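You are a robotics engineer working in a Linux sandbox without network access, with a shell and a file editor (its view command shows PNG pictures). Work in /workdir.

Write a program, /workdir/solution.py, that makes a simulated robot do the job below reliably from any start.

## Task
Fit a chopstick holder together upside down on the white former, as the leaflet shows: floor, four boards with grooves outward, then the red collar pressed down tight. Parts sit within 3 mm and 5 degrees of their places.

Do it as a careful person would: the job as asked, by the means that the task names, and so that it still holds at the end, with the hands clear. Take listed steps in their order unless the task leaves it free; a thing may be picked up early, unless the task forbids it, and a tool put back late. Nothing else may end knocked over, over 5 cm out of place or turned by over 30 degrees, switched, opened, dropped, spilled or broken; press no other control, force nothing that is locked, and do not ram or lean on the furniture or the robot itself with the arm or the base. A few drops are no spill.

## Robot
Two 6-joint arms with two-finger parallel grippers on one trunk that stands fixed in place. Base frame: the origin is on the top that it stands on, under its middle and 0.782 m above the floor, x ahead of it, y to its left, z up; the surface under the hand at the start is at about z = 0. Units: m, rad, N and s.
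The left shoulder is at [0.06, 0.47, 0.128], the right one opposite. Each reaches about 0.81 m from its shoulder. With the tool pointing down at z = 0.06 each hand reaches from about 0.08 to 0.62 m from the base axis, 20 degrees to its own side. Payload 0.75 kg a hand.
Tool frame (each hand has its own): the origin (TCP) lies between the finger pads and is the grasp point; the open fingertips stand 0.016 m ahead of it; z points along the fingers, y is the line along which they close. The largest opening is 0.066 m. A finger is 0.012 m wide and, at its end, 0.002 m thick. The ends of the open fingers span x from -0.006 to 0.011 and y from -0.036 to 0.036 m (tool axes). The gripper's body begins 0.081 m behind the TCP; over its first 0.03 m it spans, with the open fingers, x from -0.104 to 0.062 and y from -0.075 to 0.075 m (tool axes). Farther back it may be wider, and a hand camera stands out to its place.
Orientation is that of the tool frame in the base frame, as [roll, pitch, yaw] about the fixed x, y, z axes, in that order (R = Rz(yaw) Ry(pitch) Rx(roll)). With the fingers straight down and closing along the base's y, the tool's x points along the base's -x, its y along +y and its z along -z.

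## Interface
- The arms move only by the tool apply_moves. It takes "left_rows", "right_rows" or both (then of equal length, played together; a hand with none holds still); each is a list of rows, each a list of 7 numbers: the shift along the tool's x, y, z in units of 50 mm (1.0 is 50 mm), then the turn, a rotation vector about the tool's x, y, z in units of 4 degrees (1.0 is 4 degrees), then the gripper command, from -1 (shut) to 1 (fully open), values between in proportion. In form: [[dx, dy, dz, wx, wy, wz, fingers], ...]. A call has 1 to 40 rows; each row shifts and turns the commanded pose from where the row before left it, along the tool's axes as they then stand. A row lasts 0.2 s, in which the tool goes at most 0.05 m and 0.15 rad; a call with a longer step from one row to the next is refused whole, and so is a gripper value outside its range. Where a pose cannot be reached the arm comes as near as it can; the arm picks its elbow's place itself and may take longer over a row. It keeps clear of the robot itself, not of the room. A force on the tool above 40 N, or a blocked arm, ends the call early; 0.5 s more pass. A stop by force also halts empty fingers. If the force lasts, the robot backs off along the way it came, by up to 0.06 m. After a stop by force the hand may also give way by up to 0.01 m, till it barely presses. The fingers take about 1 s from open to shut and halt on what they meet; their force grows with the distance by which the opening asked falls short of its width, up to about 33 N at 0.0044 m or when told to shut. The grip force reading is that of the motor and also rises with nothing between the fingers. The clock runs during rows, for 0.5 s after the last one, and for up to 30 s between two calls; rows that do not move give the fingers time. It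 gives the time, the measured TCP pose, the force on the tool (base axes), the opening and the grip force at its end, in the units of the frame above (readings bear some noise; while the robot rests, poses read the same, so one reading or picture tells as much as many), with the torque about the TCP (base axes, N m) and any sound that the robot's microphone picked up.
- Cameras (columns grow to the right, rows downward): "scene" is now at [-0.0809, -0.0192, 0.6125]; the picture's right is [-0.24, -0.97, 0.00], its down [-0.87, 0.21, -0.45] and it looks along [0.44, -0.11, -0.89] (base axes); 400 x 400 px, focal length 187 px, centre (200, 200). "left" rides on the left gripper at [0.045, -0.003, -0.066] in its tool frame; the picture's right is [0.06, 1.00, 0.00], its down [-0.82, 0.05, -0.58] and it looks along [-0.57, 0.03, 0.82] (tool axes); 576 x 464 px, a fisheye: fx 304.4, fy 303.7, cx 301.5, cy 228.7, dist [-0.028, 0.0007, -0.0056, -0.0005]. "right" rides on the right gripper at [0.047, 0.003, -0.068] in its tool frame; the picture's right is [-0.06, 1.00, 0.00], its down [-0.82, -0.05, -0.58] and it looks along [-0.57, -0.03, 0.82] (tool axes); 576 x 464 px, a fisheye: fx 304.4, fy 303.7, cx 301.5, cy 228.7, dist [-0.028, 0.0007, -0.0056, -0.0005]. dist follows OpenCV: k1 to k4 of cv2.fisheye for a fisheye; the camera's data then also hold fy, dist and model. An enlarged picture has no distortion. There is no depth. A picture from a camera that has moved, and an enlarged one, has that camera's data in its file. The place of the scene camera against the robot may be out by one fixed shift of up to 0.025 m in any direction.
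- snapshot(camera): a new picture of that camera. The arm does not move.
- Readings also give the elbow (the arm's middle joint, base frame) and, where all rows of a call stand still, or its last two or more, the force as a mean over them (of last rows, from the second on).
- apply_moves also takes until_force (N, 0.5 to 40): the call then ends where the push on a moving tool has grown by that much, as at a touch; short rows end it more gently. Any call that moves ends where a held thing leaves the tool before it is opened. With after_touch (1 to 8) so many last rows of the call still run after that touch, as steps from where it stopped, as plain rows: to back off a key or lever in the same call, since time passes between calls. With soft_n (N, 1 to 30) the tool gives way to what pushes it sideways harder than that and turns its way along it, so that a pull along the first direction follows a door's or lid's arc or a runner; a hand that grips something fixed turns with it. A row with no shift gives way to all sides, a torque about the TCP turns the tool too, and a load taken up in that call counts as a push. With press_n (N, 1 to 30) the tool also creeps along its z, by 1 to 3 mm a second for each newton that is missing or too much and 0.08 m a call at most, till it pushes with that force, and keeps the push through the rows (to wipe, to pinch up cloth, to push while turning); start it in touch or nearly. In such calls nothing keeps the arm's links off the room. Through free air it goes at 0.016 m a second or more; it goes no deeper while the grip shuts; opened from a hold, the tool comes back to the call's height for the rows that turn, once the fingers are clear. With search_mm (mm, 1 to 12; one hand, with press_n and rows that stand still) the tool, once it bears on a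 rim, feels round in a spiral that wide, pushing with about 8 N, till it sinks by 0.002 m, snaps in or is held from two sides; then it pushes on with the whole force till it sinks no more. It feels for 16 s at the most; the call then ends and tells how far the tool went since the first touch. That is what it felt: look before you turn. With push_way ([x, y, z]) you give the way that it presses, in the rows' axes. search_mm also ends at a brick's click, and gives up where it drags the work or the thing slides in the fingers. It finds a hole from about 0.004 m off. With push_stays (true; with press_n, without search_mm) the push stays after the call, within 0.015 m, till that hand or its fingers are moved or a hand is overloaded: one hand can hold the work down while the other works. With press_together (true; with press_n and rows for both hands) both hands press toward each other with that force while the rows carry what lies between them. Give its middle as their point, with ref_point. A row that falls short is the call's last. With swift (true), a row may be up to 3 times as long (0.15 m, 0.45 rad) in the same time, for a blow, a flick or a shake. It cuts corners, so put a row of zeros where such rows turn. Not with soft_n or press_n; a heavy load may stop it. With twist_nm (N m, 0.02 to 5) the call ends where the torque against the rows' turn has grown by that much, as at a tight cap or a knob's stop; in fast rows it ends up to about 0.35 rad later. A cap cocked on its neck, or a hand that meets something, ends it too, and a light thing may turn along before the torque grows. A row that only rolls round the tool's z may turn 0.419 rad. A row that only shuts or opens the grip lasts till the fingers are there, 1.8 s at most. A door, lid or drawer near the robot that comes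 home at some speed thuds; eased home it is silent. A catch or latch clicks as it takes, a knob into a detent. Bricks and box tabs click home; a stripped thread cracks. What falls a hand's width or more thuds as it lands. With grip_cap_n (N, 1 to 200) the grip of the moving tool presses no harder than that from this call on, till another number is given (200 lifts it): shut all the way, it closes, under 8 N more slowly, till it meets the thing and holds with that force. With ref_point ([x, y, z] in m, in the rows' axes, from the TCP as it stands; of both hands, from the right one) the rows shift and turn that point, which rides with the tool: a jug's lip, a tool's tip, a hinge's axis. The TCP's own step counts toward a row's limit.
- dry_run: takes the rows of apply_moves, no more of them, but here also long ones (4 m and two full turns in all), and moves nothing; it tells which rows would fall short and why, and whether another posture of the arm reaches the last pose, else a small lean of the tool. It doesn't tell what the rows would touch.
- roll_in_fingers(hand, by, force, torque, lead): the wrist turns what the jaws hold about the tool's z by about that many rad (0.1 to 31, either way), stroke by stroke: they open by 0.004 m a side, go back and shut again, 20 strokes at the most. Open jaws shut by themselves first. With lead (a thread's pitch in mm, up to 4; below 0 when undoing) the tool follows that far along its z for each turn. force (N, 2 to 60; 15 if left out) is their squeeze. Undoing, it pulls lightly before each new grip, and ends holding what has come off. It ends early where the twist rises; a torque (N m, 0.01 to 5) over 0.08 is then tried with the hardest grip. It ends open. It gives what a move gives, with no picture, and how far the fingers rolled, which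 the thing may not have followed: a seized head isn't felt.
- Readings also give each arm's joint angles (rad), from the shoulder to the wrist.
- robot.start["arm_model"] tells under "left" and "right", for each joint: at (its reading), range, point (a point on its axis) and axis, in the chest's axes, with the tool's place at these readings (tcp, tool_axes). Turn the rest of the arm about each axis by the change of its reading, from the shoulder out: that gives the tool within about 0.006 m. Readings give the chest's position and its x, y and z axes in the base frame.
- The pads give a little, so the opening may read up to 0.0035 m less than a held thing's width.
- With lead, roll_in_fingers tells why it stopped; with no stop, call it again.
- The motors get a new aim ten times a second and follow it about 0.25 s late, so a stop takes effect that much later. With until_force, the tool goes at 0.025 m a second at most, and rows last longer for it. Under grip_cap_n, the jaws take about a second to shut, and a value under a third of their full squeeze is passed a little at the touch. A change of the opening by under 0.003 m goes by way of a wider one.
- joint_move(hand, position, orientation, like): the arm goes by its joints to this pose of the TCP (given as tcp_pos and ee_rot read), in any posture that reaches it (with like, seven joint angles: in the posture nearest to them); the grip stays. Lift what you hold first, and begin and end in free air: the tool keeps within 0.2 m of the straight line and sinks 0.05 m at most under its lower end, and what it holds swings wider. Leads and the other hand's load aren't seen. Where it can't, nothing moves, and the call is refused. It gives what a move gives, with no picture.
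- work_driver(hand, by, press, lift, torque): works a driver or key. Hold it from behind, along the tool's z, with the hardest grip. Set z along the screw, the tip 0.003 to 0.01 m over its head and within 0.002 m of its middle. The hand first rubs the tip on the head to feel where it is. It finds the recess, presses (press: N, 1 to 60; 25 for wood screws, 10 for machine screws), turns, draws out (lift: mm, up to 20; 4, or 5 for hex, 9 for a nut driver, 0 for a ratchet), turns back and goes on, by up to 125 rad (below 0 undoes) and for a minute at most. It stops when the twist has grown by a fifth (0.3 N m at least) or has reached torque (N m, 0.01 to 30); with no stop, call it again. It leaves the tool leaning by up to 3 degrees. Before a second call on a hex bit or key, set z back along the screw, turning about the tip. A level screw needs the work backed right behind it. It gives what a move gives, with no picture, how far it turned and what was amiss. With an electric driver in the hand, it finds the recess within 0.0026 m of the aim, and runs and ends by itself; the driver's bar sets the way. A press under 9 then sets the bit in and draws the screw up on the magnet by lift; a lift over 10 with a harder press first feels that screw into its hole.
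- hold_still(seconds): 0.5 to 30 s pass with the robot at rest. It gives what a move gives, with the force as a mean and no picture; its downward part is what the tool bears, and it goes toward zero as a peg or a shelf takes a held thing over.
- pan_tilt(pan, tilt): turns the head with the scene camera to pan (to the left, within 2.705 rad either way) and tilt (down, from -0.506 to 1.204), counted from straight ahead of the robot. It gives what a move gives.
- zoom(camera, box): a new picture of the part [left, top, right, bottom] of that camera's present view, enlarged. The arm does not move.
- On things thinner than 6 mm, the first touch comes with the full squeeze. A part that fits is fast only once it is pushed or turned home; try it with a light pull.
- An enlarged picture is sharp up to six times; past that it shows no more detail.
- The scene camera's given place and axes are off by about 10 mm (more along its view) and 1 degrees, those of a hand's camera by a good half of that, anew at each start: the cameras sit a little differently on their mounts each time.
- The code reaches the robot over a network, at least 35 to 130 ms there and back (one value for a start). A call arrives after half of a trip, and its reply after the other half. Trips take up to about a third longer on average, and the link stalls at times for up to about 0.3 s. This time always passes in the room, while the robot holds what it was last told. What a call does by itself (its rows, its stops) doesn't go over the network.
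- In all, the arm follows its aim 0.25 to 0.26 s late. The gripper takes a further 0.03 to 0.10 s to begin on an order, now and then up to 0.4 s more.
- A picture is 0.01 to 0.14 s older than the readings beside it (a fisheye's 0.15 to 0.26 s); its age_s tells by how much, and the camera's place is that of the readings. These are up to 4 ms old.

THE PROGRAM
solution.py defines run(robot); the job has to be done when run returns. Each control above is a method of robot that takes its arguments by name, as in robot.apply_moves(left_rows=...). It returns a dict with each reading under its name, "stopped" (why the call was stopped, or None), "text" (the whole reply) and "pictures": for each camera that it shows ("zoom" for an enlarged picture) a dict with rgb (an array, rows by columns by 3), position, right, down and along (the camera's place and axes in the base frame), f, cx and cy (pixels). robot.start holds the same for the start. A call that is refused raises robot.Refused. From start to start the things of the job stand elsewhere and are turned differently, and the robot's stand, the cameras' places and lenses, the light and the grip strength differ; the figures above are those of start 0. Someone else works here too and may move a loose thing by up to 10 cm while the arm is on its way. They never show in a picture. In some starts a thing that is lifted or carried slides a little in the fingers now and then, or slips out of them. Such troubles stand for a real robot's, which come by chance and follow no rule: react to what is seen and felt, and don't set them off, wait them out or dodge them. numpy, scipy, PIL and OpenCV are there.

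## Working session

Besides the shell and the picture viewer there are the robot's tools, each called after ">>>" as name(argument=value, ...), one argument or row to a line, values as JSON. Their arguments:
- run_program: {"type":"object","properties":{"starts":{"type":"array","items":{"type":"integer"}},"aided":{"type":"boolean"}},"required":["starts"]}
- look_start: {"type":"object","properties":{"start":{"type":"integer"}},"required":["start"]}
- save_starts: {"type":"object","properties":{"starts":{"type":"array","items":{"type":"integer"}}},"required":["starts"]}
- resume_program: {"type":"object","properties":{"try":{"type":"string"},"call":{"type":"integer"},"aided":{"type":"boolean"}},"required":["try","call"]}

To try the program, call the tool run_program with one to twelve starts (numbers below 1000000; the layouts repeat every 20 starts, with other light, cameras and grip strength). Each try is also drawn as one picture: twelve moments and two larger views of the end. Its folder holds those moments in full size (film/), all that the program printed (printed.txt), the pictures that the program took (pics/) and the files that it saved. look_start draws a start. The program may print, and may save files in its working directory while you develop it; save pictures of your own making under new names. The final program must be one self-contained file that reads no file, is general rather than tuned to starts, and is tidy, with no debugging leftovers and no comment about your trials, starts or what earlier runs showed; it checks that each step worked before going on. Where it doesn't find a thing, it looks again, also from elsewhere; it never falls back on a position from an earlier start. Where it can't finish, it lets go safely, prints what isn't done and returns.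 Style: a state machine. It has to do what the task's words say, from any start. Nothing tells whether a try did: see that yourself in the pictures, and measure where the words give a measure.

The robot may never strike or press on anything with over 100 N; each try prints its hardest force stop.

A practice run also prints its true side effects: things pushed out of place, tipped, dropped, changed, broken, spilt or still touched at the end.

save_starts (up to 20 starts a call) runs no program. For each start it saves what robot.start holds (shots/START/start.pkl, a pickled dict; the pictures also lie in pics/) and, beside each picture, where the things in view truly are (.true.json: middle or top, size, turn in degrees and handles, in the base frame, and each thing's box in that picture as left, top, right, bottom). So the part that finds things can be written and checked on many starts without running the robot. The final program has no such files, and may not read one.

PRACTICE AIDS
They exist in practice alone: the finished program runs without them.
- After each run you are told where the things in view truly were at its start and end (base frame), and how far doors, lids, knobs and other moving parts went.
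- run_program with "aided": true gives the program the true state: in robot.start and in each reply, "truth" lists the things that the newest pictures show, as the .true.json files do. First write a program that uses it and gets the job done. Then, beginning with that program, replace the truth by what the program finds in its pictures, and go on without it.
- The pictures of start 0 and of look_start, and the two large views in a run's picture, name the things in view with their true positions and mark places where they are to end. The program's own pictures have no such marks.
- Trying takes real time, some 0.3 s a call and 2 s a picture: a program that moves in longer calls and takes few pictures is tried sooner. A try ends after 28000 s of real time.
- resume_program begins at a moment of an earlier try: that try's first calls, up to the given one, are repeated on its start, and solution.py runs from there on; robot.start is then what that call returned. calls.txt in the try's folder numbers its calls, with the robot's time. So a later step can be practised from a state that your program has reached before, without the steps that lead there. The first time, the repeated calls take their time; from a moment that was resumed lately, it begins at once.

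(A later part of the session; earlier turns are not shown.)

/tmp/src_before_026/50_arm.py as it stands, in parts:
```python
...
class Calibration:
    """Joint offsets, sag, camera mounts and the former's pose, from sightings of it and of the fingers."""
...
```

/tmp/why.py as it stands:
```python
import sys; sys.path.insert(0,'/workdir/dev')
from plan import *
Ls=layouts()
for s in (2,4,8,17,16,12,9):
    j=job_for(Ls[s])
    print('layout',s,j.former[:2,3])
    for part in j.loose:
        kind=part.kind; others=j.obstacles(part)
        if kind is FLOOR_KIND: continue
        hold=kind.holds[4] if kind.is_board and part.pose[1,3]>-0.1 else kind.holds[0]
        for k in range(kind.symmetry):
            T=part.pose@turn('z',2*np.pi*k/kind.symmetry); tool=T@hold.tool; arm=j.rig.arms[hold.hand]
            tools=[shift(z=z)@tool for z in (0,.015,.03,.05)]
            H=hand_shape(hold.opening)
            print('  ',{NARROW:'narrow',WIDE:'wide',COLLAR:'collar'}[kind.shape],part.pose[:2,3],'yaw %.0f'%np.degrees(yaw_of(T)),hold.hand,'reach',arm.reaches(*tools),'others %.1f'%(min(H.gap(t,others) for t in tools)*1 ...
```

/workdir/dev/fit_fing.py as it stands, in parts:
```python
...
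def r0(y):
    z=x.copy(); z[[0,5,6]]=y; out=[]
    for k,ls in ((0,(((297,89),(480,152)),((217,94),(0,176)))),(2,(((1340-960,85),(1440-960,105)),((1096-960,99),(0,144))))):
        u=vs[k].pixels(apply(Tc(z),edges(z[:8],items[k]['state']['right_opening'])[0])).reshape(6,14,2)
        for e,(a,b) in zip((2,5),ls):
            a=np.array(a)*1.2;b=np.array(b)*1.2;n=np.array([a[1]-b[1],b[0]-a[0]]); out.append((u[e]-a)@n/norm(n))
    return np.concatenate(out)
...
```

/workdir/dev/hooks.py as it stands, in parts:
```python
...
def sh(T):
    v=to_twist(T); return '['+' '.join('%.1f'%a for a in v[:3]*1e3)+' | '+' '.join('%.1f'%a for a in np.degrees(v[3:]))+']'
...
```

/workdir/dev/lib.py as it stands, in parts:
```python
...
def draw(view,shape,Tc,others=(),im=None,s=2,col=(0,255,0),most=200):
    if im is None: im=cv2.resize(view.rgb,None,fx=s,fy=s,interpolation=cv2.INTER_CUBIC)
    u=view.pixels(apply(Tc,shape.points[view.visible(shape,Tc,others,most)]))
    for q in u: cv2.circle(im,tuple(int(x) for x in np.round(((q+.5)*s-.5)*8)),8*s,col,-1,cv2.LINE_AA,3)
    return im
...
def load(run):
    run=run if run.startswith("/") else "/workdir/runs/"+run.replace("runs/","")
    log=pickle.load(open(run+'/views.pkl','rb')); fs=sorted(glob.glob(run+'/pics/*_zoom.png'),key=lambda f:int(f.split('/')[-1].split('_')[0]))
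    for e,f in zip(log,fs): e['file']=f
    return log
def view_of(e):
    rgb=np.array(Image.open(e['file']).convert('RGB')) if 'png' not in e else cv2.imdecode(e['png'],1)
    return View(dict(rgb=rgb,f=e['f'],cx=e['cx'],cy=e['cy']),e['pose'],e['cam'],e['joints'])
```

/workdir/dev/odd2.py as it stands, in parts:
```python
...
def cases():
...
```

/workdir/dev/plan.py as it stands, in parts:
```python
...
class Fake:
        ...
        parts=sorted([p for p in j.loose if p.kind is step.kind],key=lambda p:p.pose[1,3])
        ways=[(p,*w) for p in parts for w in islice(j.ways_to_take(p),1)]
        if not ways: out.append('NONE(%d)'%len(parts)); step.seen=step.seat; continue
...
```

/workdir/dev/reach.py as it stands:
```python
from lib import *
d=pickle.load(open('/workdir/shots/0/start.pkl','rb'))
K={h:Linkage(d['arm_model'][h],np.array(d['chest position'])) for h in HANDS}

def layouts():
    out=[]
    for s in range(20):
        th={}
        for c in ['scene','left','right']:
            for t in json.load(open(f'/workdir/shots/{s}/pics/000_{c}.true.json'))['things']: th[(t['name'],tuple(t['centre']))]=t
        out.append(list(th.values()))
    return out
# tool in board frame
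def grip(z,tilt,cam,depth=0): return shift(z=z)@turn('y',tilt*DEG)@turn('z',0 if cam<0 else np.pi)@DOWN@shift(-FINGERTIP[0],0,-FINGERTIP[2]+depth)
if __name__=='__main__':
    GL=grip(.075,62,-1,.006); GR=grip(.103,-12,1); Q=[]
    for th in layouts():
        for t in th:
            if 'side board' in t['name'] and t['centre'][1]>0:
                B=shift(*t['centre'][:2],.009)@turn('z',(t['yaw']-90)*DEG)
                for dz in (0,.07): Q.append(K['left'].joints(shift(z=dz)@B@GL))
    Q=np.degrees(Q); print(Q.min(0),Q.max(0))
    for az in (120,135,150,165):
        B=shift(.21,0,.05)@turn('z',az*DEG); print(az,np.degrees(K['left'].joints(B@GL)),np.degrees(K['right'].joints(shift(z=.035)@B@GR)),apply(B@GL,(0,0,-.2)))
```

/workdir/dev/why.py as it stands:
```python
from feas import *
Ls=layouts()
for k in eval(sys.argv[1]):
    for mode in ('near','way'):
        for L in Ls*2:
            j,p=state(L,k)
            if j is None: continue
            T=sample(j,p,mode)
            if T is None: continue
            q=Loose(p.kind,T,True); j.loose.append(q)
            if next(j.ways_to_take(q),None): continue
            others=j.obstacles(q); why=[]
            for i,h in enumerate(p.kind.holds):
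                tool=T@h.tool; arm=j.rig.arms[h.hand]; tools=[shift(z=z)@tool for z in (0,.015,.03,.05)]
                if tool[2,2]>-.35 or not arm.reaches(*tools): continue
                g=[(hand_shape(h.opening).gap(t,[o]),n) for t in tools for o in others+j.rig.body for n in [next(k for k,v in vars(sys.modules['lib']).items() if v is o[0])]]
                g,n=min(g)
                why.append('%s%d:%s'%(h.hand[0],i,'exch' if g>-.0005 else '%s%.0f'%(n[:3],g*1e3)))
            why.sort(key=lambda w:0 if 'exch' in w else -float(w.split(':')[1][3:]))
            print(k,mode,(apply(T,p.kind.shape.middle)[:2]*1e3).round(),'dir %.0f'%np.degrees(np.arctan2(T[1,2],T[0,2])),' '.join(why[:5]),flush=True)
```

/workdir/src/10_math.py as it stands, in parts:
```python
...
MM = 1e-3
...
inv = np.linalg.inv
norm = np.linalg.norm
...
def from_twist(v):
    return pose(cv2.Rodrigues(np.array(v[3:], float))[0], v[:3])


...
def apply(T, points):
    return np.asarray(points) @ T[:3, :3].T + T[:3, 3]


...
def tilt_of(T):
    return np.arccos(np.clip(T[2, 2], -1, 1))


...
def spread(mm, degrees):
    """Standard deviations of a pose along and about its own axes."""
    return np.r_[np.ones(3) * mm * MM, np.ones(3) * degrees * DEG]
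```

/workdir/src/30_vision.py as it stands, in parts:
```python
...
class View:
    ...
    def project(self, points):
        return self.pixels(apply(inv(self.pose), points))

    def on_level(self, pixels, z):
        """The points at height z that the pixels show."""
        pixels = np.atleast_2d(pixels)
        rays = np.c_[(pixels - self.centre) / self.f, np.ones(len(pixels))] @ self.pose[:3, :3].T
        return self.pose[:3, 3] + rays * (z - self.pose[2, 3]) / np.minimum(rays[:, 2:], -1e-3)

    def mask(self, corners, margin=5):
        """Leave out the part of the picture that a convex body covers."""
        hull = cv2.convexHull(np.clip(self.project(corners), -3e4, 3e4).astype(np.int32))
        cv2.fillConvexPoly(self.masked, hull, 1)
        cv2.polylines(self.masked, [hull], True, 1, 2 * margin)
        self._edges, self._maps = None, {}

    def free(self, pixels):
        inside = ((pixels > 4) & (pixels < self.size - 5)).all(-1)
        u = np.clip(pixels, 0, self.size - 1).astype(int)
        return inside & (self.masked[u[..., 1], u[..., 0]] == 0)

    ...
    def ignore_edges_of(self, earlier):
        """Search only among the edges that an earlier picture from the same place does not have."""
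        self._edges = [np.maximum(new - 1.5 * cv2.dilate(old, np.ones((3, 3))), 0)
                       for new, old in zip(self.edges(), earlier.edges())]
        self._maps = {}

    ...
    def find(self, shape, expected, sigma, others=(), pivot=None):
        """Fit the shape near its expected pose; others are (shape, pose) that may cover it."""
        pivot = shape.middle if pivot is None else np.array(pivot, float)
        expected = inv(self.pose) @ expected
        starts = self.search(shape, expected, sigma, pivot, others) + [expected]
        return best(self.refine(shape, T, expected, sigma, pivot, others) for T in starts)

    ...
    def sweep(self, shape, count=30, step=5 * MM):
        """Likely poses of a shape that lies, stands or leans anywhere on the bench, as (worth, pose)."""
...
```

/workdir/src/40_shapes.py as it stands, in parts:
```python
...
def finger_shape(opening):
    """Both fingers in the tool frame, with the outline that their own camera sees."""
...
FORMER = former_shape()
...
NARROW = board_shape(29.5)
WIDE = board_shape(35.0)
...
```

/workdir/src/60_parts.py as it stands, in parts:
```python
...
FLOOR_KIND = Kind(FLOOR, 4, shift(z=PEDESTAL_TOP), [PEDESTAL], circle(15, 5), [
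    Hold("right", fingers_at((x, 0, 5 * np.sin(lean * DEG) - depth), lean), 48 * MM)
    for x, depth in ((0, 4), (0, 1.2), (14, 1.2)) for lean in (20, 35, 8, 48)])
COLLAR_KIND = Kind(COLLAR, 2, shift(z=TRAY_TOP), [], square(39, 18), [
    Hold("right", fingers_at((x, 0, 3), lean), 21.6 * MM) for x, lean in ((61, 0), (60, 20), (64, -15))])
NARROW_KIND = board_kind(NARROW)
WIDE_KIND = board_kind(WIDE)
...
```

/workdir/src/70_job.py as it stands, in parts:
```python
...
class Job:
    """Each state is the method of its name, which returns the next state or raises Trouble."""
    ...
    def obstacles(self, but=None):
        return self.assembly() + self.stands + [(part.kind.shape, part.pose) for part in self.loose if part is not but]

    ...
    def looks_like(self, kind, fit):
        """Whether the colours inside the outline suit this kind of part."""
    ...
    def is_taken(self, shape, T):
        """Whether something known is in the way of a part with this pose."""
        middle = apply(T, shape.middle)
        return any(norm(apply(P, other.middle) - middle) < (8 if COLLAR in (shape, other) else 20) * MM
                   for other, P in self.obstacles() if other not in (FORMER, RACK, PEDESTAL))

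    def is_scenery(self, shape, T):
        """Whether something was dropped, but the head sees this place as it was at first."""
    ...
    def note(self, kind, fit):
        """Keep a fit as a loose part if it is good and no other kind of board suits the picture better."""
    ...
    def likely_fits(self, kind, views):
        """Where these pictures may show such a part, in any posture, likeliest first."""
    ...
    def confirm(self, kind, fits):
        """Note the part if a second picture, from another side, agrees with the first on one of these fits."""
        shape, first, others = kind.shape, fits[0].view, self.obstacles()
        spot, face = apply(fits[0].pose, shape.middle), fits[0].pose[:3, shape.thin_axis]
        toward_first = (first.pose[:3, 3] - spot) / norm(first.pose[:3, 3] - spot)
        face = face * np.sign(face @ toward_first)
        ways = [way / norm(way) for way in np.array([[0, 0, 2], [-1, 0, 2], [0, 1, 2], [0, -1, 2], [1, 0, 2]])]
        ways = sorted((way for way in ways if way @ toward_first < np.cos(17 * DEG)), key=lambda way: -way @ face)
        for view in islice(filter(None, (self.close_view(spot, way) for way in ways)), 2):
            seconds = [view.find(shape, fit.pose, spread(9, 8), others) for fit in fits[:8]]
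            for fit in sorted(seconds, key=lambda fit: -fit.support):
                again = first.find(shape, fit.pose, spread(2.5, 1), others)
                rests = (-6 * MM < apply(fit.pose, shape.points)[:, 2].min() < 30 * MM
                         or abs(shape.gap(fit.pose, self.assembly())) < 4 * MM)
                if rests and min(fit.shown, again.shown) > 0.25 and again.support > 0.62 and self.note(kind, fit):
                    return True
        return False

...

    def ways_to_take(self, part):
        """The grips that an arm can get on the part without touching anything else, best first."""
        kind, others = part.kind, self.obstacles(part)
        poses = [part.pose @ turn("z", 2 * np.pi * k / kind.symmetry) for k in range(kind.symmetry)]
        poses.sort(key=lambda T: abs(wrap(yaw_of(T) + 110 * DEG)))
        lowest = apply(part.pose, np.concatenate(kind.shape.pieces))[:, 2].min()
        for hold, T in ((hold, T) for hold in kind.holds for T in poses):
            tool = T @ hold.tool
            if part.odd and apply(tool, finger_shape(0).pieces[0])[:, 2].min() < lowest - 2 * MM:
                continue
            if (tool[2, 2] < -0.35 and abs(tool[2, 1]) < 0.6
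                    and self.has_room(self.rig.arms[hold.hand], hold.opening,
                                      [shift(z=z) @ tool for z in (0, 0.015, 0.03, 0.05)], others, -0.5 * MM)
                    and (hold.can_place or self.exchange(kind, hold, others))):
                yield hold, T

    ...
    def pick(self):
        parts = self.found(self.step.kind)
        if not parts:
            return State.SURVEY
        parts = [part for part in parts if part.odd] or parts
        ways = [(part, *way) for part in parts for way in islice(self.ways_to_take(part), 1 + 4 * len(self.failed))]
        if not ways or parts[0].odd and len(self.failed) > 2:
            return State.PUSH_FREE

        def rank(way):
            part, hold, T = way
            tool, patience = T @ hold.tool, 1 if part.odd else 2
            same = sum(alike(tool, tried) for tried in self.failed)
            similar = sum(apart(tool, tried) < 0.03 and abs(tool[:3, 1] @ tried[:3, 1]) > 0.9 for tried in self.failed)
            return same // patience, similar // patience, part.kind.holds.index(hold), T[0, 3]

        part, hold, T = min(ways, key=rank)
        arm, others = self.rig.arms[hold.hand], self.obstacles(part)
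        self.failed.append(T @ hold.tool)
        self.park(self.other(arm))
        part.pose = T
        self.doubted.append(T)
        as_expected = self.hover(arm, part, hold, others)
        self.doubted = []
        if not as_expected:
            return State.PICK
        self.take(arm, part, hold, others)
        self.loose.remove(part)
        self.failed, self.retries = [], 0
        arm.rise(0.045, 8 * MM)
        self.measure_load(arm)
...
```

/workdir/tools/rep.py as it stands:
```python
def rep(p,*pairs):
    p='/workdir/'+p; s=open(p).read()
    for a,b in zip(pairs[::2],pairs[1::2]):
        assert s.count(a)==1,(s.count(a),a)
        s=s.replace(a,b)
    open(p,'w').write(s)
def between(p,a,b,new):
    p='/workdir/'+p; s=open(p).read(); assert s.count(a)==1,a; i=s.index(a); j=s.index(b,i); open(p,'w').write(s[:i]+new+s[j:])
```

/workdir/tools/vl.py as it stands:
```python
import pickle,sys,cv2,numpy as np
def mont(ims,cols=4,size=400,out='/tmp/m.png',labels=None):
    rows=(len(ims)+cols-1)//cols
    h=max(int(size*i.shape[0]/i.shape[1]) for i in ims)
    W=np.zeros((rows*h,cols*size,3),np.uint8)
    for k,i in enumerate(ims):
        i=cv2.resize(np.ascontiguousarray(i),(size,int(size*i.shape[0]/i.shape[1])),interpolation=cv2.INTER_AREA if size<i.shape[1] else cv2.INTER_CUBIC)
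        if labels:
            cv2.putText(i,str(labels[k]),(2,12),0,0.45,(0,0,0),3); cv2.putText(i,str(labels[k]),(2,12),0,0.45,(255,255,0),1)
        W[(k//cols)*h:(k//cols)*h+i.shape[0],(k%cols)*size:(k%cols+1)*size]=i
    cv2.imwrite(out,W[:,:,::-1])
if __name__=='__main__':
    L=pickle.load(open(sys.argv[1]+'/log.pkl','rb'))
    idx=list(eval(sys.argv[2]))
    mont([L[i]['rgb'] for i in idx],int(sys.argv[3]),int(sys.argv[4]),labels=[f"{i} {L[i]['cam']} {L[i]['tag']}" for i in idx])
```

```bash
cd /workdir; python3 - <<'E'
import sys; sys.path.insert(0,'tools')
from rep import *
rep('src/70_job.py','''    def ways_to_take(self, part):
        """The grips that an arm can get on the part without touching anything else, best first."""
''','''    def ways_to_take(self, part, gap):
        """The grips that an arm can get on the part with this gap to everything else, best first."""
''','for z in (0, 0.015, 0.03, 0.05)], others, -0.5 * MM)','for z in (0, 0.015, 0.03, 0.05)], others, gap)',
'''        ways = [(part, *way) for part in parts for way in islice(self.ways_to_take(part), 1 + 4 * len(self.failed))]
''','''        for gap in (-0.5 * MM, -4 * MM):
            ways = [(part, *way) for part in parts
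                    for way in islice(self.ways_to_take(part, gap), 1 + 4 * len(self.failed))]
            if ways:
                break
''')
E
sed -i 's/ways_to_take(p)/ways_to_take(p,-5e-4)/; s/ways_to_take(q)/ways_to_take(q,-4e-3)/' dev/plan.py dev/feas.py dev/why.py
grep -n -E '^>>|LOOSE|INJECT|Trouble' runs/025_start208/out.txt | tail -32 | cut -c1-220; cat dev/odd2.py
```

```text
975:   LOOSE [('WIDE', '[259.7 174.2 8.5 | -0.6 -0.2 179.6]', False), ('WIDE', '[340.4 173.4 8.5 | -0.9 -0.3 179.6]', False), ('COLLAR', '[170.5 -304.2 10.2 | -9.3 -1.9 143.0]', False), ('NARROW', '[235.1 342.8 98.2 | 80
976:>> pick left narrow board call 418 pic 151 t 657.2
977:>> push_free left narrow board call 418 pic 151 t 657.2
980:Trouble in PUSH_FREE: the left narrow board could not be gripped and was pushed aside
981:>> recover left narrow board call 423 pic 151 t 674.7
986:>> review left narrow board call 430 pic 153 t 683.4
1005:>> survey left narrow board call 436 pic 155 t 692.8
1330:   LOOSE [('WIDE', '[259.6 174.2 8.6 | -0.7 -0.2 179.5]', False), ('WIDE', '[340.3 173.4 8.6 | -0.9 -0.3 179.6]', False), ('COLLAR', '[170.5 -304.2 10.2 | -9.3 -1.9 143.1]', False), ('NARROW', '[230.9 352.2 95.7 | 7
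1331:>> pick left narrow board call 496 pic 177 t 826.0
1332:>> push_free left narrow board call 496 pic 177 t 826.0
1335:Trouble in PUSH_FREE: the left narrow board could not be gripped and was pushed aside
1336:>> recover left narrow board call 501 pic 177 t 846.7
1341:>> review left narrow board call 508 pic 179 t 855.2
1360:>> survey left narrow board call 514 pic 181 t 864.8
1661:   LOOSE [('WIDE', '[259.6 174.2 8.5 | -0.6 -0.3 179.6]', False), ('COLLAR', '[170.6 -304.2 10.1 | -9.3 -1.9 143.1]', False), ('NARROW', '[294.5 370.3 82.1 | 90.9 90.7 1.0]', True)]
1662:>> pick left narrow board call 569 pic 202 t 984.0
1663:>> push_free left narrow board call 569 pic 202 t 984.0
1666:Trouble in PUSH_FREE: the left narrow board could not be gripped and was pushed aside
1667:>> recover left narrow board call 573 pic 202 t 995.2
1672:>> review left narrow board call 580 pic 204 t 1005.2
1691:>> survey left narrow board call 586 pic 206 t 1014.6
2011:   LOOSE [('WIDE', '[259.7 174.2 8.5 | -0.6 -0.2 179.6]', False), ('COLLAR', '[170.6 -304.2 10.1 | -9.3 -1.8 143.0]', False), ('NARROW', '[235.4 342.7 99.2 | 80.6 126.6 -45.2]', True)]
2012:>> pick left narrow board call 642 pic 226 t 1154.4
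2013:>> push_free left narrow board call 642 pic 226 t 1154.4
2016:Trouble in PUSH_FREE: the left narrow board could not be gripped and was pushed aside
2017:>> recover left narrow board call 648 pic 226 t 1172.8
2022:>> review left narrow board call 655 pic 228 t 1181.3
2041:>> survey left narrow board call 661 pic 230 t 1190.4
2449:   LOOSE [('WIDE', '[259.6 174.2 8.6 | -0.7 -0.2 179.6]', False), ('WIDE', '[340.3 173.4 8.6 | -0.9 -0.3 179.6]', False), ('COLLAR', '[170.6 -304.2 10.1 | -9.3 -1.9 143.1]', False), ('NARROW', '[399.6 207.9 22.1 | 3
2450:>> pick left narrow board call 746 pic 261 t 1374.9
2452:Trouble in PICK: the part is not where it was
2453:>> finish left narrow board call 751 pic 262 t 1386.8
"""scene sweep -> find, for every survey after a drop; cached in /tmp/odd2.pkl"""
import sys; sys.path.insert(0,'/workdir/dev')
from lib import *
def cases():
    for r in sorted(glob.glob('/workdir/runs/02[0-9]_*')):
        if not glob.glob(r+'/views.pkl'): continue
        log=load(r); sv=[i for i,e in enumerate(log) if e['tag']=='survey' and log[i-1]['tag']!='survey']
        if not sv: continue
        def things(i): return {(t['name'],tuple(t['centre'])):t for k in range(3) for t in log[i+k]['truth']}
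        first=things(sv[0]); seen=[np.array(c) for n,c in first if 'parts' not in n]; F=log[sv[0]]['former'][:3,3]
        for i in sv[1:]:
            for (n,c),t in things(i).items():
                name=next((s for s in('narrow','wide','floor','collar') if s in n),None)
                if not name or min(norm(c-s) for s in seen)<.012 or (norm((c-F)[:2])<.045 and c[2]>.06): continue
                seen.append(np.array(c)); yield r[-12:],log,sv[0],i,name,t
if __name__=='__main__':
    for run,log,i0,i,name,t in cases(): print(run,i,name,t['centre'],t.get('tilt'))
```

```bash
cd /workdir/dev; cat > odd3.py <<'E'
"""likely_fits on every saved drop"""
from plan import *
from odd2 import cases
import lib
K=dict(narrow=NARROW_KIND,wide=WIDE_KIND,floor=FLOOR_KIND,collar=COLLAR_KIND)
def setup(log,i0,i):
    j=Job(Fake()); j.former=log[i]['former']; j.dropped=True
    j.first_views=[view_of(log[i0+k]) for k in range(3)]; j.last_views=[view_of(log[i+k]) for k in range(3)]
    k=i; oth=[]
    while k<len(log) and log[k]['tag']=='survey' and log[k]['cam']=='scene':
        for f in log[k]['fits']:
            if len(f['others'])>len(oth): oth=f['others']
        k+=1
    oth=[(getattr(lib,n),T) for n,T in oth] or [(FORMER,j.former)]
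    j.obstacles=lambda but=None: oth
    for v,f in zip(j.last_views,j.first_views): v.ignore_edges_of(f)
    return j
if __name__=='__main__':
  for n,(run,log,i0,i,name,t) in enumerate(cases()):
    if n%2!=int(sys.argv[1]): continue
    j=setup(log,i0,i); kind=K[name]; c=np.array(t['centre'])
    taken=any(norm(apply(T,s.middle)-c)<.02 and s is kind.shape for s,T in j.obstacles())
    fits=j.likely_fits(kind,j.last_views); d=[norm(apply(f.pose,kind.shape.middle)-c) for f in fits]
    r=next((k for k,x in enumerate(d) if x<.03),None)
    print(run,i,name,c,'tilt',t.get('tilt'),'TAKEN' if taken else '','rank',r,'of',len(fits),'' if r is None else '%.2f %.0fmm'%(fits[r].support,d[r]*1e3),'ghost %.2f'%max([f.support for f,x in zip(fits,d) if x>.05],default=0),flush=True)
E
export OMP_NUM_THREADS=1; (python3 odd3.py 0 > /tmp/f1.txt 2>&1 & python3 odd3.py 1 > /tmp/f2.txt 2>&1; wait); cat /tmp/f1.txt /tmp/f2.txt | sort
```

```text
020_start200 30 floor [ 0.31 -0.04  0.01] tilt 16  rank 0 of 22 0.83 5mm ghost 0.82
020_start200 62 narrow [0.19 0.1  0.02] tilt 104  rank 0 of 38 0.93 7mm ghost 0.74
020_start201 32 floor [ 0.31 -0.06  0.01] tilt 175  rank 0 of 14 0.81 2mm ghost 0.00
020_start212 29 floor [ 0.26 -0.01  0.01] tilt 5  rank 0 of 21 0.88 15mm ghost 0.00
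020_start212 46 narrow [ 0.39 -0.22  0.01] tilt 91  rank 0 of 41 0.90 8mm ghost 0.79
021_start200 32 floor [ 0.3  -0.05  0.01] tilt 16  rank 0 of 17 0.78 7mm ghost 0.00
021_start200 50 floor [ 0.28 -0.05  0.01] tilt 14  rank 0 of 16 0.77 19mm ghost 0.00
021_start201 298 floor [ 0.34 -0.06  0.01] tilt 164  rank 0 of 13 0.71 5mm ghost 0.00
021_start201 317 floor [ 0.36 -0.06  0.01] tilt 164  rank 0 of 17 0.78 27mm ghost 0.00
021_start201 33 floor [ 0.31 -0.06  0.01] tilt 163  rank 0 of 16 0.75 16mm ghost 0.00
021_start201 51 floor [ 0.29 -0.06  0.01] tilt 163  rank 0 of 13 0.76 16mm ghost 0.00
021_start214 106 narrow [0.26 0.21 0.04] tilt 114  rank 0 of 16 0.88 17mm ghost 0.66
021_start217 102 floor [ 0.35 -0.06  0.01] tilt 166  rank 0 of 8 0.72 14mm ghost 0.00
021_start217 35 floor [ 0.33 -0.06  0.01] tilt 165  rank 0 of 12 0.75 10mm ghost 0.00
021_start217 57 floor [ 0.3  -0.06  0.01] tilt 164  rank 0 of 10 0.79 17mm ghost 0.00
024_start200 133 narrow [ 0.46 -0.12  0.  ] tilt 90  rank 4 of 23 0.96 6mm ghost 0.86
024_start200 243 wide [0.38 0.11 0.07] tilt 5 TAKEN rank None of 7  ghost 0.71
024_start200 31 floor [ 0.3  -0.06  0.01] tilt 13  rank 0 of 11 0.73 5mm ghost 0.00
024_start200 76 narrow [ 0.34 -0.21  0.05] tilt 30  rank None of 0  ghost 0.00
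024_start201 125 wide [0.29 0.05 0.07] tilt 0 TAKEN rank None of 3  ghost 0.00
024_start201 32 floor [ 0.32 -0.08  0.01] tilt 155  rank 0 of 13 0.72 1mm ghost 0.00
024_start201 92 narrow [0.23 0.05 0.07] tilt 0 TAKEN rank None of 3  ghost 0.67
024_start214 126 wide [0.21 0.04 0.02] tilt 102  rank 0 of 35 0.94 7mm ghost 0.72
024_start214 88 wide [0.33 0.17 0.08] tilt 33  rank 0 of 26 0.93 28mm ghost 0.78
024_start217 139 wide [0.47 0.12 0.07] tilt 16  rank 1 of 24 0.82 5mm ghost 0.79
024_start217 178 collar [ 0.26 -0.31  0.02] tilt 0  rank 0 of 24 0.89 12mm ghost 0.00
024_start217 41 narrow [ 0.43 -0.34  0.07] tilt 30  rank 3 of 45 0.77 20mm ghost 0.85
025_start201 134 wide [0.35 0.06 0.03] tilt 90  rank 0 of 35 0.95 6mm ghost 0.87
025_start201 173 wide [0.43 0.08 0.03] tilt 111  rank 4 of 19 0.80 23mm ghost 0.81
025_start201 184 wide [0.46 0.08 0.02] tilt 109  rank 4 of 23 0.75 6mm ghost 0.81
025_start201 33 floor [ 0.31 -0.06  0.01] tilt 160  rank 0 of 15 0.70 16mm ghost 0.00
025_start201 94 narrow [0.23 0.06 0.07] tilt 0 TAKEN rank None of 3  ghost 0.60
025_start202 138 wide [ 0.18 -0.12  0.03] tilt 93  rank 0 of 6 0.97 4mm ghost 0.00
025_start202 148 wide [ 0.15 -0.09  0.  ] tilt 90  rank 0 of 13 0.74 22mm ghost 0.68
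025_start208 68 narrow [ 0.3  -0.26  0.01] tilt 90  rank 0 of 35 0.77 27mm ghost 0.71
025_start209 136 floor [0.25 0.14 0.01] tilt 0  rank 0 of 12 0.79 16mm ghost 0.00
025_start209 136 narrow [0.27 0.23 0.07] tilt 0 TAKEN rank 10 of 22 0.67 27mm ghost 0.83
025_start209 136 wide [0.35 0.23 0.07] tilt 0 TAKEN rank None of 21  ghost 0.74
025_start209 136 wide [0.43 0.22 0.07] tilt 0  rank None of 21  ghost 0.74
025_start209 31 floor [0.25 0.1  0.01] tilt 0  rank 0 of 14 0.84 20mm ghost 0.66
```

```bash
cd /workdir/dev; cat > /tmp/d208.py <<'E'
import sys; sys.path.insert(0,'/workdir/dev')
from odd3 import *
log=load('025_start208'); sv=[i for i,e in enumerate(log) if e['tag']=='survey' and log[i-1]['tag']!='survey']; print(sv)
i=[k for k in sv if k>100][0]; j=setup(log,sv[0],i); kind=NARROW_KIND; c=np.array([.185,.17,.074]); ims=[]
print([(t['name'],t['centre'],t.get('tilt')) for t in log[i]['truth'] if 'narrow' in t['name']])
g=[(w,T,v) for v in j.last_views for w,T in v.sweep(NARROW)]; g.sort(key=lambda x:-x[0])
for n,(w,T,v) in enumerate(g[:50]):
    if norm(apply(T,NARROW.middle)-c)<.04:
        f=v.find(NARROW,T,spread(6,9),j.obstacles()); print(n,int(w),'%.2f %.2f'%(f.support,f.shown),j.looks_like(kind,f),j.is_taken(NARROW,f.pose),j.is_scenery(NARROW,f.pose),sh(f.pose))
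        ims.append((f.support,f))
f=max(ims,key=lambda x:x[0])[1]; u=(f.view.project(c)*4).astype(int)
a=draw(f.view,NARROW,f.in_camera,j.obstacles(),s=4,most=60); b=cv2.resize(j.first_views[0].rgb,None,fx=4,fy=4)
mont([x[max(0,u[1]-300):u[1]+300,max(0,u[0]-300):u[0]+300] for x in (b,a)],2,360)
E
python3 /tmp/d208.py
```

```text
[12, 31, 51, 68, 99, 113, 129, 155, 181, 206, 230]
[('narrow side board', [0.18, 0.174, 0.068], 0), ('narrow side board', [0.276, -0.129, 0.073], 3)]Traceback (most recent call last):
  File "/tmp/d208.py", line 11, in <module>
    f=max(ims,key=lambda x:x[0])[1]; u=(f.view.project(c)*4).astype(int)
      ~~~^^^^^^^^^^^^^^^^^^^^^^^
ValueError: max() iterable argument is empty
```

View /tmp/m.png

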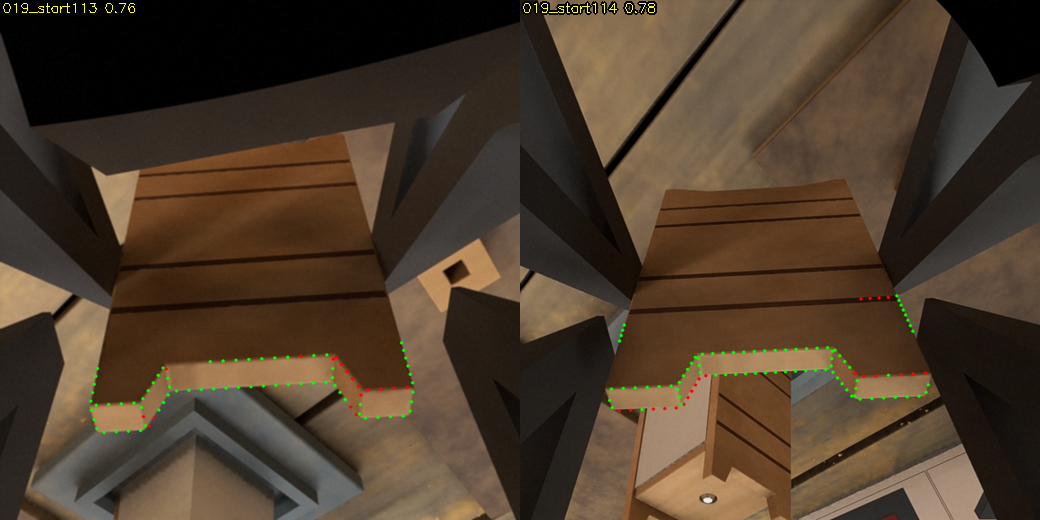

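```bash
cd /workdir/dev; sed -i 's/if k>100\]/if k>120]/' /tmp/d208.py; python3 - <<'E'
s=open('/tmp/d208.py').read()
s=s[:s.index("f=max(ims")]+'''
v=j.last_views[0]; u=(v.project(c)*4).astype(int)
a=cv2.resize(v.rgb,None,fx=4,fy=4); b=cv2.resize(j.first_views[0].rgb,None,fx=4,fy=4)
if ims: f=max(ims,key=lambda x:x[0])[1]; a=draw(v,NARROW,inv(v.pose)@f.pose,j.obstacles(),s=4,most=60)
mont([x[max(0,u[1]-300):u[1]+300,max(0,u[0]-300):u[0]+300] for x in (b,a)],2,360)
for k in range(i,i+22): print(k,log[k]['cam'],(log[k]['pose'][:3,3]*1e3).round(),sorted([(round(float(f['support']),2),f['shape'][0]) for f in log[k]['fits'] if norm(apply(f['pose']@f['in_camera'],NARROW.middle)-c)<.04])[-2:])
'''
open('/tmp/d208.py','w').write(s)
E
python3 /tmp/d208.py
```

```text
[12, 31, 51, 68, 99, 113, 129, 155, 181, 206, 230]
[('narrow side board', [0.185, 0.17, 0.074], 19), ('narrow side board', [0.276, -0.129, 0.073], 3)]
0 1748 0.82 0.49 True False False  189.03  163.04    2.92  -16.14    3.65    1.91
2 1620 0.52 0.81 True False False  149.69  128.26   44.88  -66.27   66.38    5.11
7 1545 0.58 0.51 True False False  175.48  200.43  104.88   62.91  137.06   -1.36
9 1520 0.71 0.78 True False False  181.48  193.29  102.78  148.13   66.20  -10.01
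13 1500 0.66 0.56 True False False  198.00  203.26  112.38  155.21    1.11   -8.05
15 1493 0.63 0.42 True False False  168.44  166.13  131.31  169.57    7.30    9.17
19 1476 0.65 0.70 True False False  177.39  148.22   12.20  -21.89   10.41    6.95
25 1448 0.60 0.47 True False False  229.84  178.12    7.57  -37.49   -7.76  124.41
34 1415 0.85 0.54 True False False  183.82  157.82    7.00   -8.63  -28.36 -176.54
39 1395 0.69 0.82 True False False  172.35  186.57  120.71  146.70   64.72  -14.45
45 1357 0.60 0.41 True False False  170.93  167.82  125.87  168.12    6.50    7.64
48 1351 0.59 0.40 True False False  144.72  137.74   71.44  -68.28  110.53    8.68
129 scene [-67. -26. 625.] [(0.79, 'N'), (0.82, 'N')]
130 scene [-67. -26. 625.] []
131 scene [-67. -26. 625.] []
132 scene [-67. -26. 625.] []
133 scene [-67. -26. 625.] []
134 scene [-67. -26. 625.] []
135 scene [-67. -26. 625.] []
136 right [ 423. -208.  263.] []
137 right [ 423. -317.  264.] []
138 right [ 377. -437.  267.] []
139 right [ 258. -315.  266.] []
140 left [ 91. 180. 265.] [(0.83, 'N'), (0.94, 'N')]
141 left [193.  76. 265.] [(0.85, 'N'), (0.86, 'N')]
142 left [175. 173. 265.] [(0.58, 'N')]
143 left [268. 285. 266.] []
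144 left [271. 170. 264.] []
145 left [239. 100. 263.] [(0.66, 'N'), (0.69, 'N')]
146 left [290. 268. 265.] []
147 left [189. 166. 266.] []
148 left [239. 261. 265.] []
149 left [238. 192. 266.] []
150 left [339. 294. 263.] []
```

```bash
cd /workdir/dev; cat > /tmp/d208b.py <<'E'
import sys; sys.path.insert(0,'/workdir/dev')
from odd3 import *
log=load('025_start208'); j=setup(log,12,129); kind=NARROW_KIND; c=np.array([.185,.17,.074]); shape=NARROW
fits=j.likely_fits(kind,j.last_views); print([(round(float(f.support),2),int(norm(apply(f.pose,shape.middle)-c)*1e3)) for f in fits[:10]])
for f in log[140]['fits']: print('  old',f['shape'],'%.2f'%f['support'],sh(f['pose']@f['in_camera']))
for f in log[129]['fits']:
    if np.allclose(f['sigma'],spread(2.5,1)) and norm(apply(f['expected'],shape.middle)-c)<.04: print('  again %.2f'%f['support'],sh(f['pose']@f['in_camera']))
e=log[140]; v=view_of(e); v.masked=np.unpackbits(e['fits'][0]['mask'])[:v.masked.size].reshape(v.masked.shape)
f=max(e['fits'],key=lambda f:f['support']); fit=v.find(shape,f['pose']@f['in_camera'],spread(2,2),j.obstacles())
again=j.last_views[0].find(shape,fit.pose,spread(2.5,1),j.obstacles())
print(fit.support,fit.shown,again.support,again.shown,j.looks_like(kind,fit),apply(fit.pose,shape.points)[:,2].min(),v.find(WIDE,fit.pose,spread(5,3),j.obstacles()).support)
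mont([draw(v,shape,fit.in_camera,j.obstacles(),most=80)],1,500)
E
python3 /tmp/d208b.py
```

```text
[(0.82, 19), (0.85, 14), (0.73, 537), (0.7, 548), (0.71, 26), (0.74, 486), (0.72, 534), (0.69, 565), (0.68, 539), (0.7, 68)]
  old NARROW 0.66  180.49  152.49   14.59  -17.75    5.11    4.38
  old NARROW 0.83  172.91  179.72  104.84  143.68   65.04    8.82
  old NARROW 0.71  183.56  153.14   14.10  -17.50    6.19   11.39
  old NARROW 0.63  181.11  123.51   63.63  -69.43  115.70   47.46
  old NARROW 0.94  162.04  181.63  119.66  144.32   63.94    7.49
  old NARROW 0.64  153.74  177.33  116.35  -56.28  136.64   -4.70
  again 0.42  157.84  183.10  118.21  144.99   64.09    6.42
  again 0.53  173.42  179.44  105.00  143.51   65.01    9.13
  again 0.51  181.23  155.60   14.05  -17.00    6.58   11.12
  again 0.68  180.96  152.56   15.95  -17.47    5.50    5.88
  again 0.33  152.99  177.06  115.89  -55.62  136.19   -4.13
  again 0.79  175.88  150.76   21.85  -18.81    5.55   -0.43
  again 0.71  175.78  152.20   26.78  -15.93    3.58   -0.62
  again 0.47  188.26  193.32  106.21  159.89   28.49  -10.43
  again 0.71  168.72  182.84  124.81  147.18   65.97  -13.15
0.5660788258176048 0.36206966561899245 0.44364342946446145 0.6544418727417055 True 0.0023932243731687314 0.5583116780926328
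```

View /tmp/m.png

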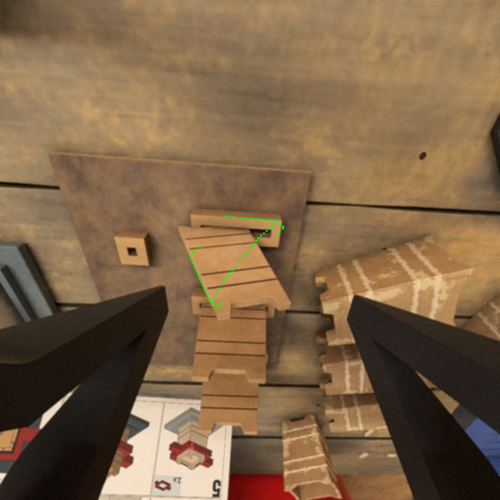

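```bash
cd /workdir/dev; cat > conf.py <<'E'
"""second-view fits on saved surveys: from the scene's fits vs. a fresh sweep"""
from odd3 import *
def hand(e):
    v=view_of(e); P=e['pose']@inv(e['mounts'][e['cam']]@from_twist(e['x'][Calibration.PARTS[e['cam']]][-6:]))
    for piece in finger_shape(e['state'][e['cam']+'_opening']).pieces: v.mask(apply(P,piece))
    return v
def allcases():
    yield from cases()
    log=load('025_start208'); yield '025_start208',log,12,129,'narrow',dict(centre=[.185,.17,.074],tilt=19)
if __name__=='__main__':
 for n,(run,log,i0,i,name,t) in enumerate(c for c in allcases() if c[0][:3]>='024'):
    if n%2!=int(sys.argv[1]): continue
    kind=K[name]; shape=kind.shape; c=np.array(t['centre']); ks=[]; k=i
    while k<len(log) and log[k]['tag']=='survey':
        if log[k]['cam']!='scene' and (abs(view_of(log[k]).project(c)-288)<110).all(): ks.append(k)
        k+=1
    if not ks: continue
    j=setup(log,i0,i); fits=[f for f in j.likely_fits(kind,j.last_views) if norm(apply(f.pose,shape.middle)-c)<.05]
    for k in ks[:2]:
        v=hand(log[k]); out=[]
        for seconds in ([v.find(shape,f.pose,spread(9,8),j.obstacles()) for f in fits[:8]],[f for f in j.likely_fits(kind,[v]) if norm(apply(f.pose,shape.middle)-c)<.05]):
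            seconds=sorted([f for f in seconds if f.shown>.25],key=lambda f:-f.support)[:2]
            out.append(' '.join('%.2f/sh%.2f/%dmm/t%d/ag%.2f'%(f.support,f.shown,norm(apply(f.pose,shape.middle)-c)*1e3,np.degrees(tilt_of(f.pose)),fits[0].view.find(shape,f.pose,spread(2.5,1),j.obstacles()).support if fits else 0) for f in seconds))
        print(run[:3],run[-3:],k,name,'t%d'%t['tilt'],' | '.join(out),flush=True)
E
export OMP_NUM_THREADS=1; (python3 conf.py 0 > /tmp/f1.txt 2>&1 & python3 conf.py 1 > /tmp/f2.txt 2>&1; wait); cat /tmp/f1.txt /tmp/f2.txt | sort
```

```text
024 200 143 narrow t90 0.96/sh0.98/6mm/t91/ag0.96 0.96/sh0.98/6mm/t92/ag0.96 | 0.96/sh0.98/6mm/t91/ag0.96 0.96/sh0.98/6mm/t91/ag0.95
024 200 46 floor t13 1.00/sh0.87/3mm/t165/ag0.72 1.00/sh0.87/3mm/t165/ag0.71 | 0.99/sh0.91/3mm/t158/ag0.60 0.98/sh0.89/3mm/t158/ag0.60
024 201 44 floor t155 0.93/sh1.05/1mm/t159/ag0.67 0.92/sh1.05/1mm/t159/ag0.70 | 0.93/sh1.05/0mm/t160/ag0.65 0.90/sh1.05/1mm/t142/ag0.46
024 214 131 wide t102 0.95/sh0.94/2mm/t103/ag0.91 0.95/sh0.94/2mm/t103/ag0.91 | 0.95/sh0.94/2mm/t103/ag0.91 0.95/sh0.94/2mm/t103/ag0.91
024 214 93 wide t33 0.96/sh0.48/4mm/t33/ag0.96 0.96/sh0.48/4mm/t33/ag0.96 | 0.96/sh0.48/4mm/t33/ag0.96 0.95/sh0.48/4mm/t33/ag0.96
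024 217 146 wide t16 0.48/sh0.39/50mm/t115/ag0.52 | 0.70/sh0.56/40mm/t75/ag0.47
024 217 147 wide t16 0.90/sh0.56/9mm/t16/ag0.80 0.64/sh0.59/25mm/t124/ag0.51 | 0.90/sh0.56/9mm/t16/ag0.80 0.66/sh0.75/25mm/t125/ag0.47
024 217 54 narrow t30 0.90/sh0.77/7mm/t29/ag0.80 0.89/sh0.76/7mm/t29/ag0.80 | 0.72/sh0.78/6mm/t30/ag0.59
025 201 140 wide t90 0.89/sh0.97/0mm/t89/ag0.94 0.89/sh0.97/0mm/t89/ag0.94 | 0.89/sh0.97/0mm/t88/ag0.92 0.89/sh0.97/0mm/t89/ag0.94
025 201 178 wide t111 0.69/sh0.87/35mm/t113/ag0.49 0.67/sh0.86/2mm/t109/ag0.94 | 0.73/sh0.84/1mm/t111/ag0.96 0.72/sh0.91/18mm/t108/ag0.61
025 201 179 wide t111 0.91/sh0.85/3mm/t110/ag0.96 0.91/sh0.85/3mm/t110/ag0.96 | 0.91/sh0.86/3mm/t110/ag0.94 0.72/sh1.00/17mm/t79/ag0.47
025 201 190 wide t109 0.93/sh0.97/2mm/t109/ag0.90 0.80/sh0.97/5mm/t108/ag0.74 | 0.95/sh0.97/2mm/t110/ag0.93 0.95/sh0.97/2mm/t110/ag0.93
025 201 44 floor t160 0.94/sh1.06/1mm/t160/ag0.70 0.94/sh1.06/1mm/t161/ag0.68 | 0.93/sh1.06/3mm/t161/ag0.65 0.92/sh1.06/3mm/t161/ag0.68
025 202 143 wide t93 0.94/sh0.38/4mm/t92/ag0.98 0.73/sh0.39/10mm/t82/ag0.74 | 
025 202 153 wide t90 0.92/sh0.96/2mm/t89/ag0.82 0.91/sh0.96/2mm/t89/ag0.82 | 0.91/sh0.96/1mm/t88/ag0.82 0.84/sh0.95/1mm/t90/ag0.79
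025 208 140 narrow t19 0.79/sh0.53/3mm/t19/ag0.85 0.71/sh0.53/8mm/t18/ag0.51 | 
025 208 141 narrow t19 0.47/sh0.59/16mm/t156/ag0.68 | 
025 208 76 narrow t90 0.96/sh0.95/2mm/t91/ag0.74 0.96/sh0.95/2mm/t91/ag0.74 | 0.96/sh0.95/2mm/t91/ag0.74 0.96/sh0.95/2mm/t91/ag0.73
025 209 150 floor t0 0.98/sh1.06/3mm/t178/ag0.79 0.98/sh1.06/3mm/t178/ag0.79 | 0.98/sh1.06/3mm/t179/ag0.79 0.98/sh1.06/3mm/t179/ag0.79
025 209 43 floor t0 0.96/sh1.05/2mm/t178/ag0.82 0.96/sh1.05/2mm/t177/ag0.82 | 0.96/sh1.05/2mm/t179/ag0.82 0.96/sh1.05/2mm/t178/ag0.82
```

```bash
cd /workdir/dev; cat > /tmp/gh.py <<'E'
import sys; sys.path.insert(0,'/workdir/dev')
from conf import *
log=load('025_start208'); j=setup(log,12,129); kind=NARROW_KIND; shape=NARROW
for v in j.last_views: print([v.on_level([[0,0],[0,400],[400,400],[400,0]]*np.array(v.size[0]/400),z)[:,:2].round(2).tolist() for z in (0,.1)])
vs={k:hand(log[k]) for k in range(143,151)}
for k,v in vs.items():
    fs=[f for f in j.likely_fits(kind,[v]) if apply(f.pose,shape.middle)[1]>.25][:3]
    for f in fs:
        o=[]
        for m,w in vs.items():
            if m==k: continue
            s=w.find(shape,f.pose,spread(9,8),j.obstacles())
            if s.shown>.25 and s.support>.68: a=v.find(shape,s.pose,spread(2.5,1),j.obstacles()); o.append('%.2f+%.2f'%(s.support,a.support))
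        pts=apply(f.pose,shape.middle+.8*(shape.points[::5]-shape.middle))
        print(k,'%.2f'%f.support,(apply(f.pose,shape.middle)*1e3).round(),'inview %.2f'%j.last_views[0].free(j.last_views[0].project(pts)).mean(),o)
E
python3 /tmp/gh.py
```

```text
[[[0.69, 0.38], [0.16, 0.31], [0.06, -0.02], [0.53, -0.14]], [[0.57, 0.32], [0.13, 0.26], [0.04, -0.02], [0.43, -0.12]]]
[[[0.73, 0.05], [0.16, 0.1], [0.05, -0.25], [0.55, -0.52]], [[0.6, 0.04], [0.12, 0.08], [0.03, -0.21], [0.45, -0.44]]]
[[[0.76, -0.28], [0.15, -0.09], [0.03, -0.46], [0.57, -0.89]], [[0.63, -0.24], [0.11, -0.08], [0.02, -0.39], [0.47, -0.75]]]
143 0.64 [227. 264.  30.] inview 1.00 ['0.72+0.57', '0.72+0.62']
147 0.67 [639. 335.  17.] inview 0.49 []
148 0.69 [229. 307.  39.] inview 0.46 ['0.76+0.49', '0.70+0.43']
148 0.68 [252. 264.  55.] inview 0.91 ['0.73+0.70']
148 0.68 [218. 330.  30.] inview 0.08 ['0.72+0.47', '0.75+0.30']
149 0.77 [319. 320.  63.] inview 0.29 ['0.86+0.56']
149 0.74 [344. 350.  18.] inview 0.29 ['0.78+0.69', '0.75+0.60']
149 0.71 [328. 340.  44.] inview 0.26 ['0.74+0.42', '0.70+0.58']
150 0.73 [226. 313.  29.] inview 0.46 ['0.75+0.68', '0.69+0.53']
150 0.73 [221. 317.  20.] inview 0.46 ['0.74+0.71', '0.71+0.68']
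150 0.76 [270. 325.  40.] inview 0.33 ['0.79+0.41']
```

```bash
cd /workdir; python3 - <<'E'
import sys; sys.path.insert(0,'tools')
from rep import *
rep('src/70_job.py','''                if rests and min(fit.shown, again.shown) > 0.25 and again.support > 0.62 and self.note(kind, fit):
''','''                agree = again.support > max(0.6, 1.54 - fit.support) and min(fit.shown, again.shown) > 0.25
                if rests and agree and self.note(kind, fit):
''')
E
bash tools/build.sh dev/hooks.py; python3 -c "import solution"
```

```text
1947 solution.py
```

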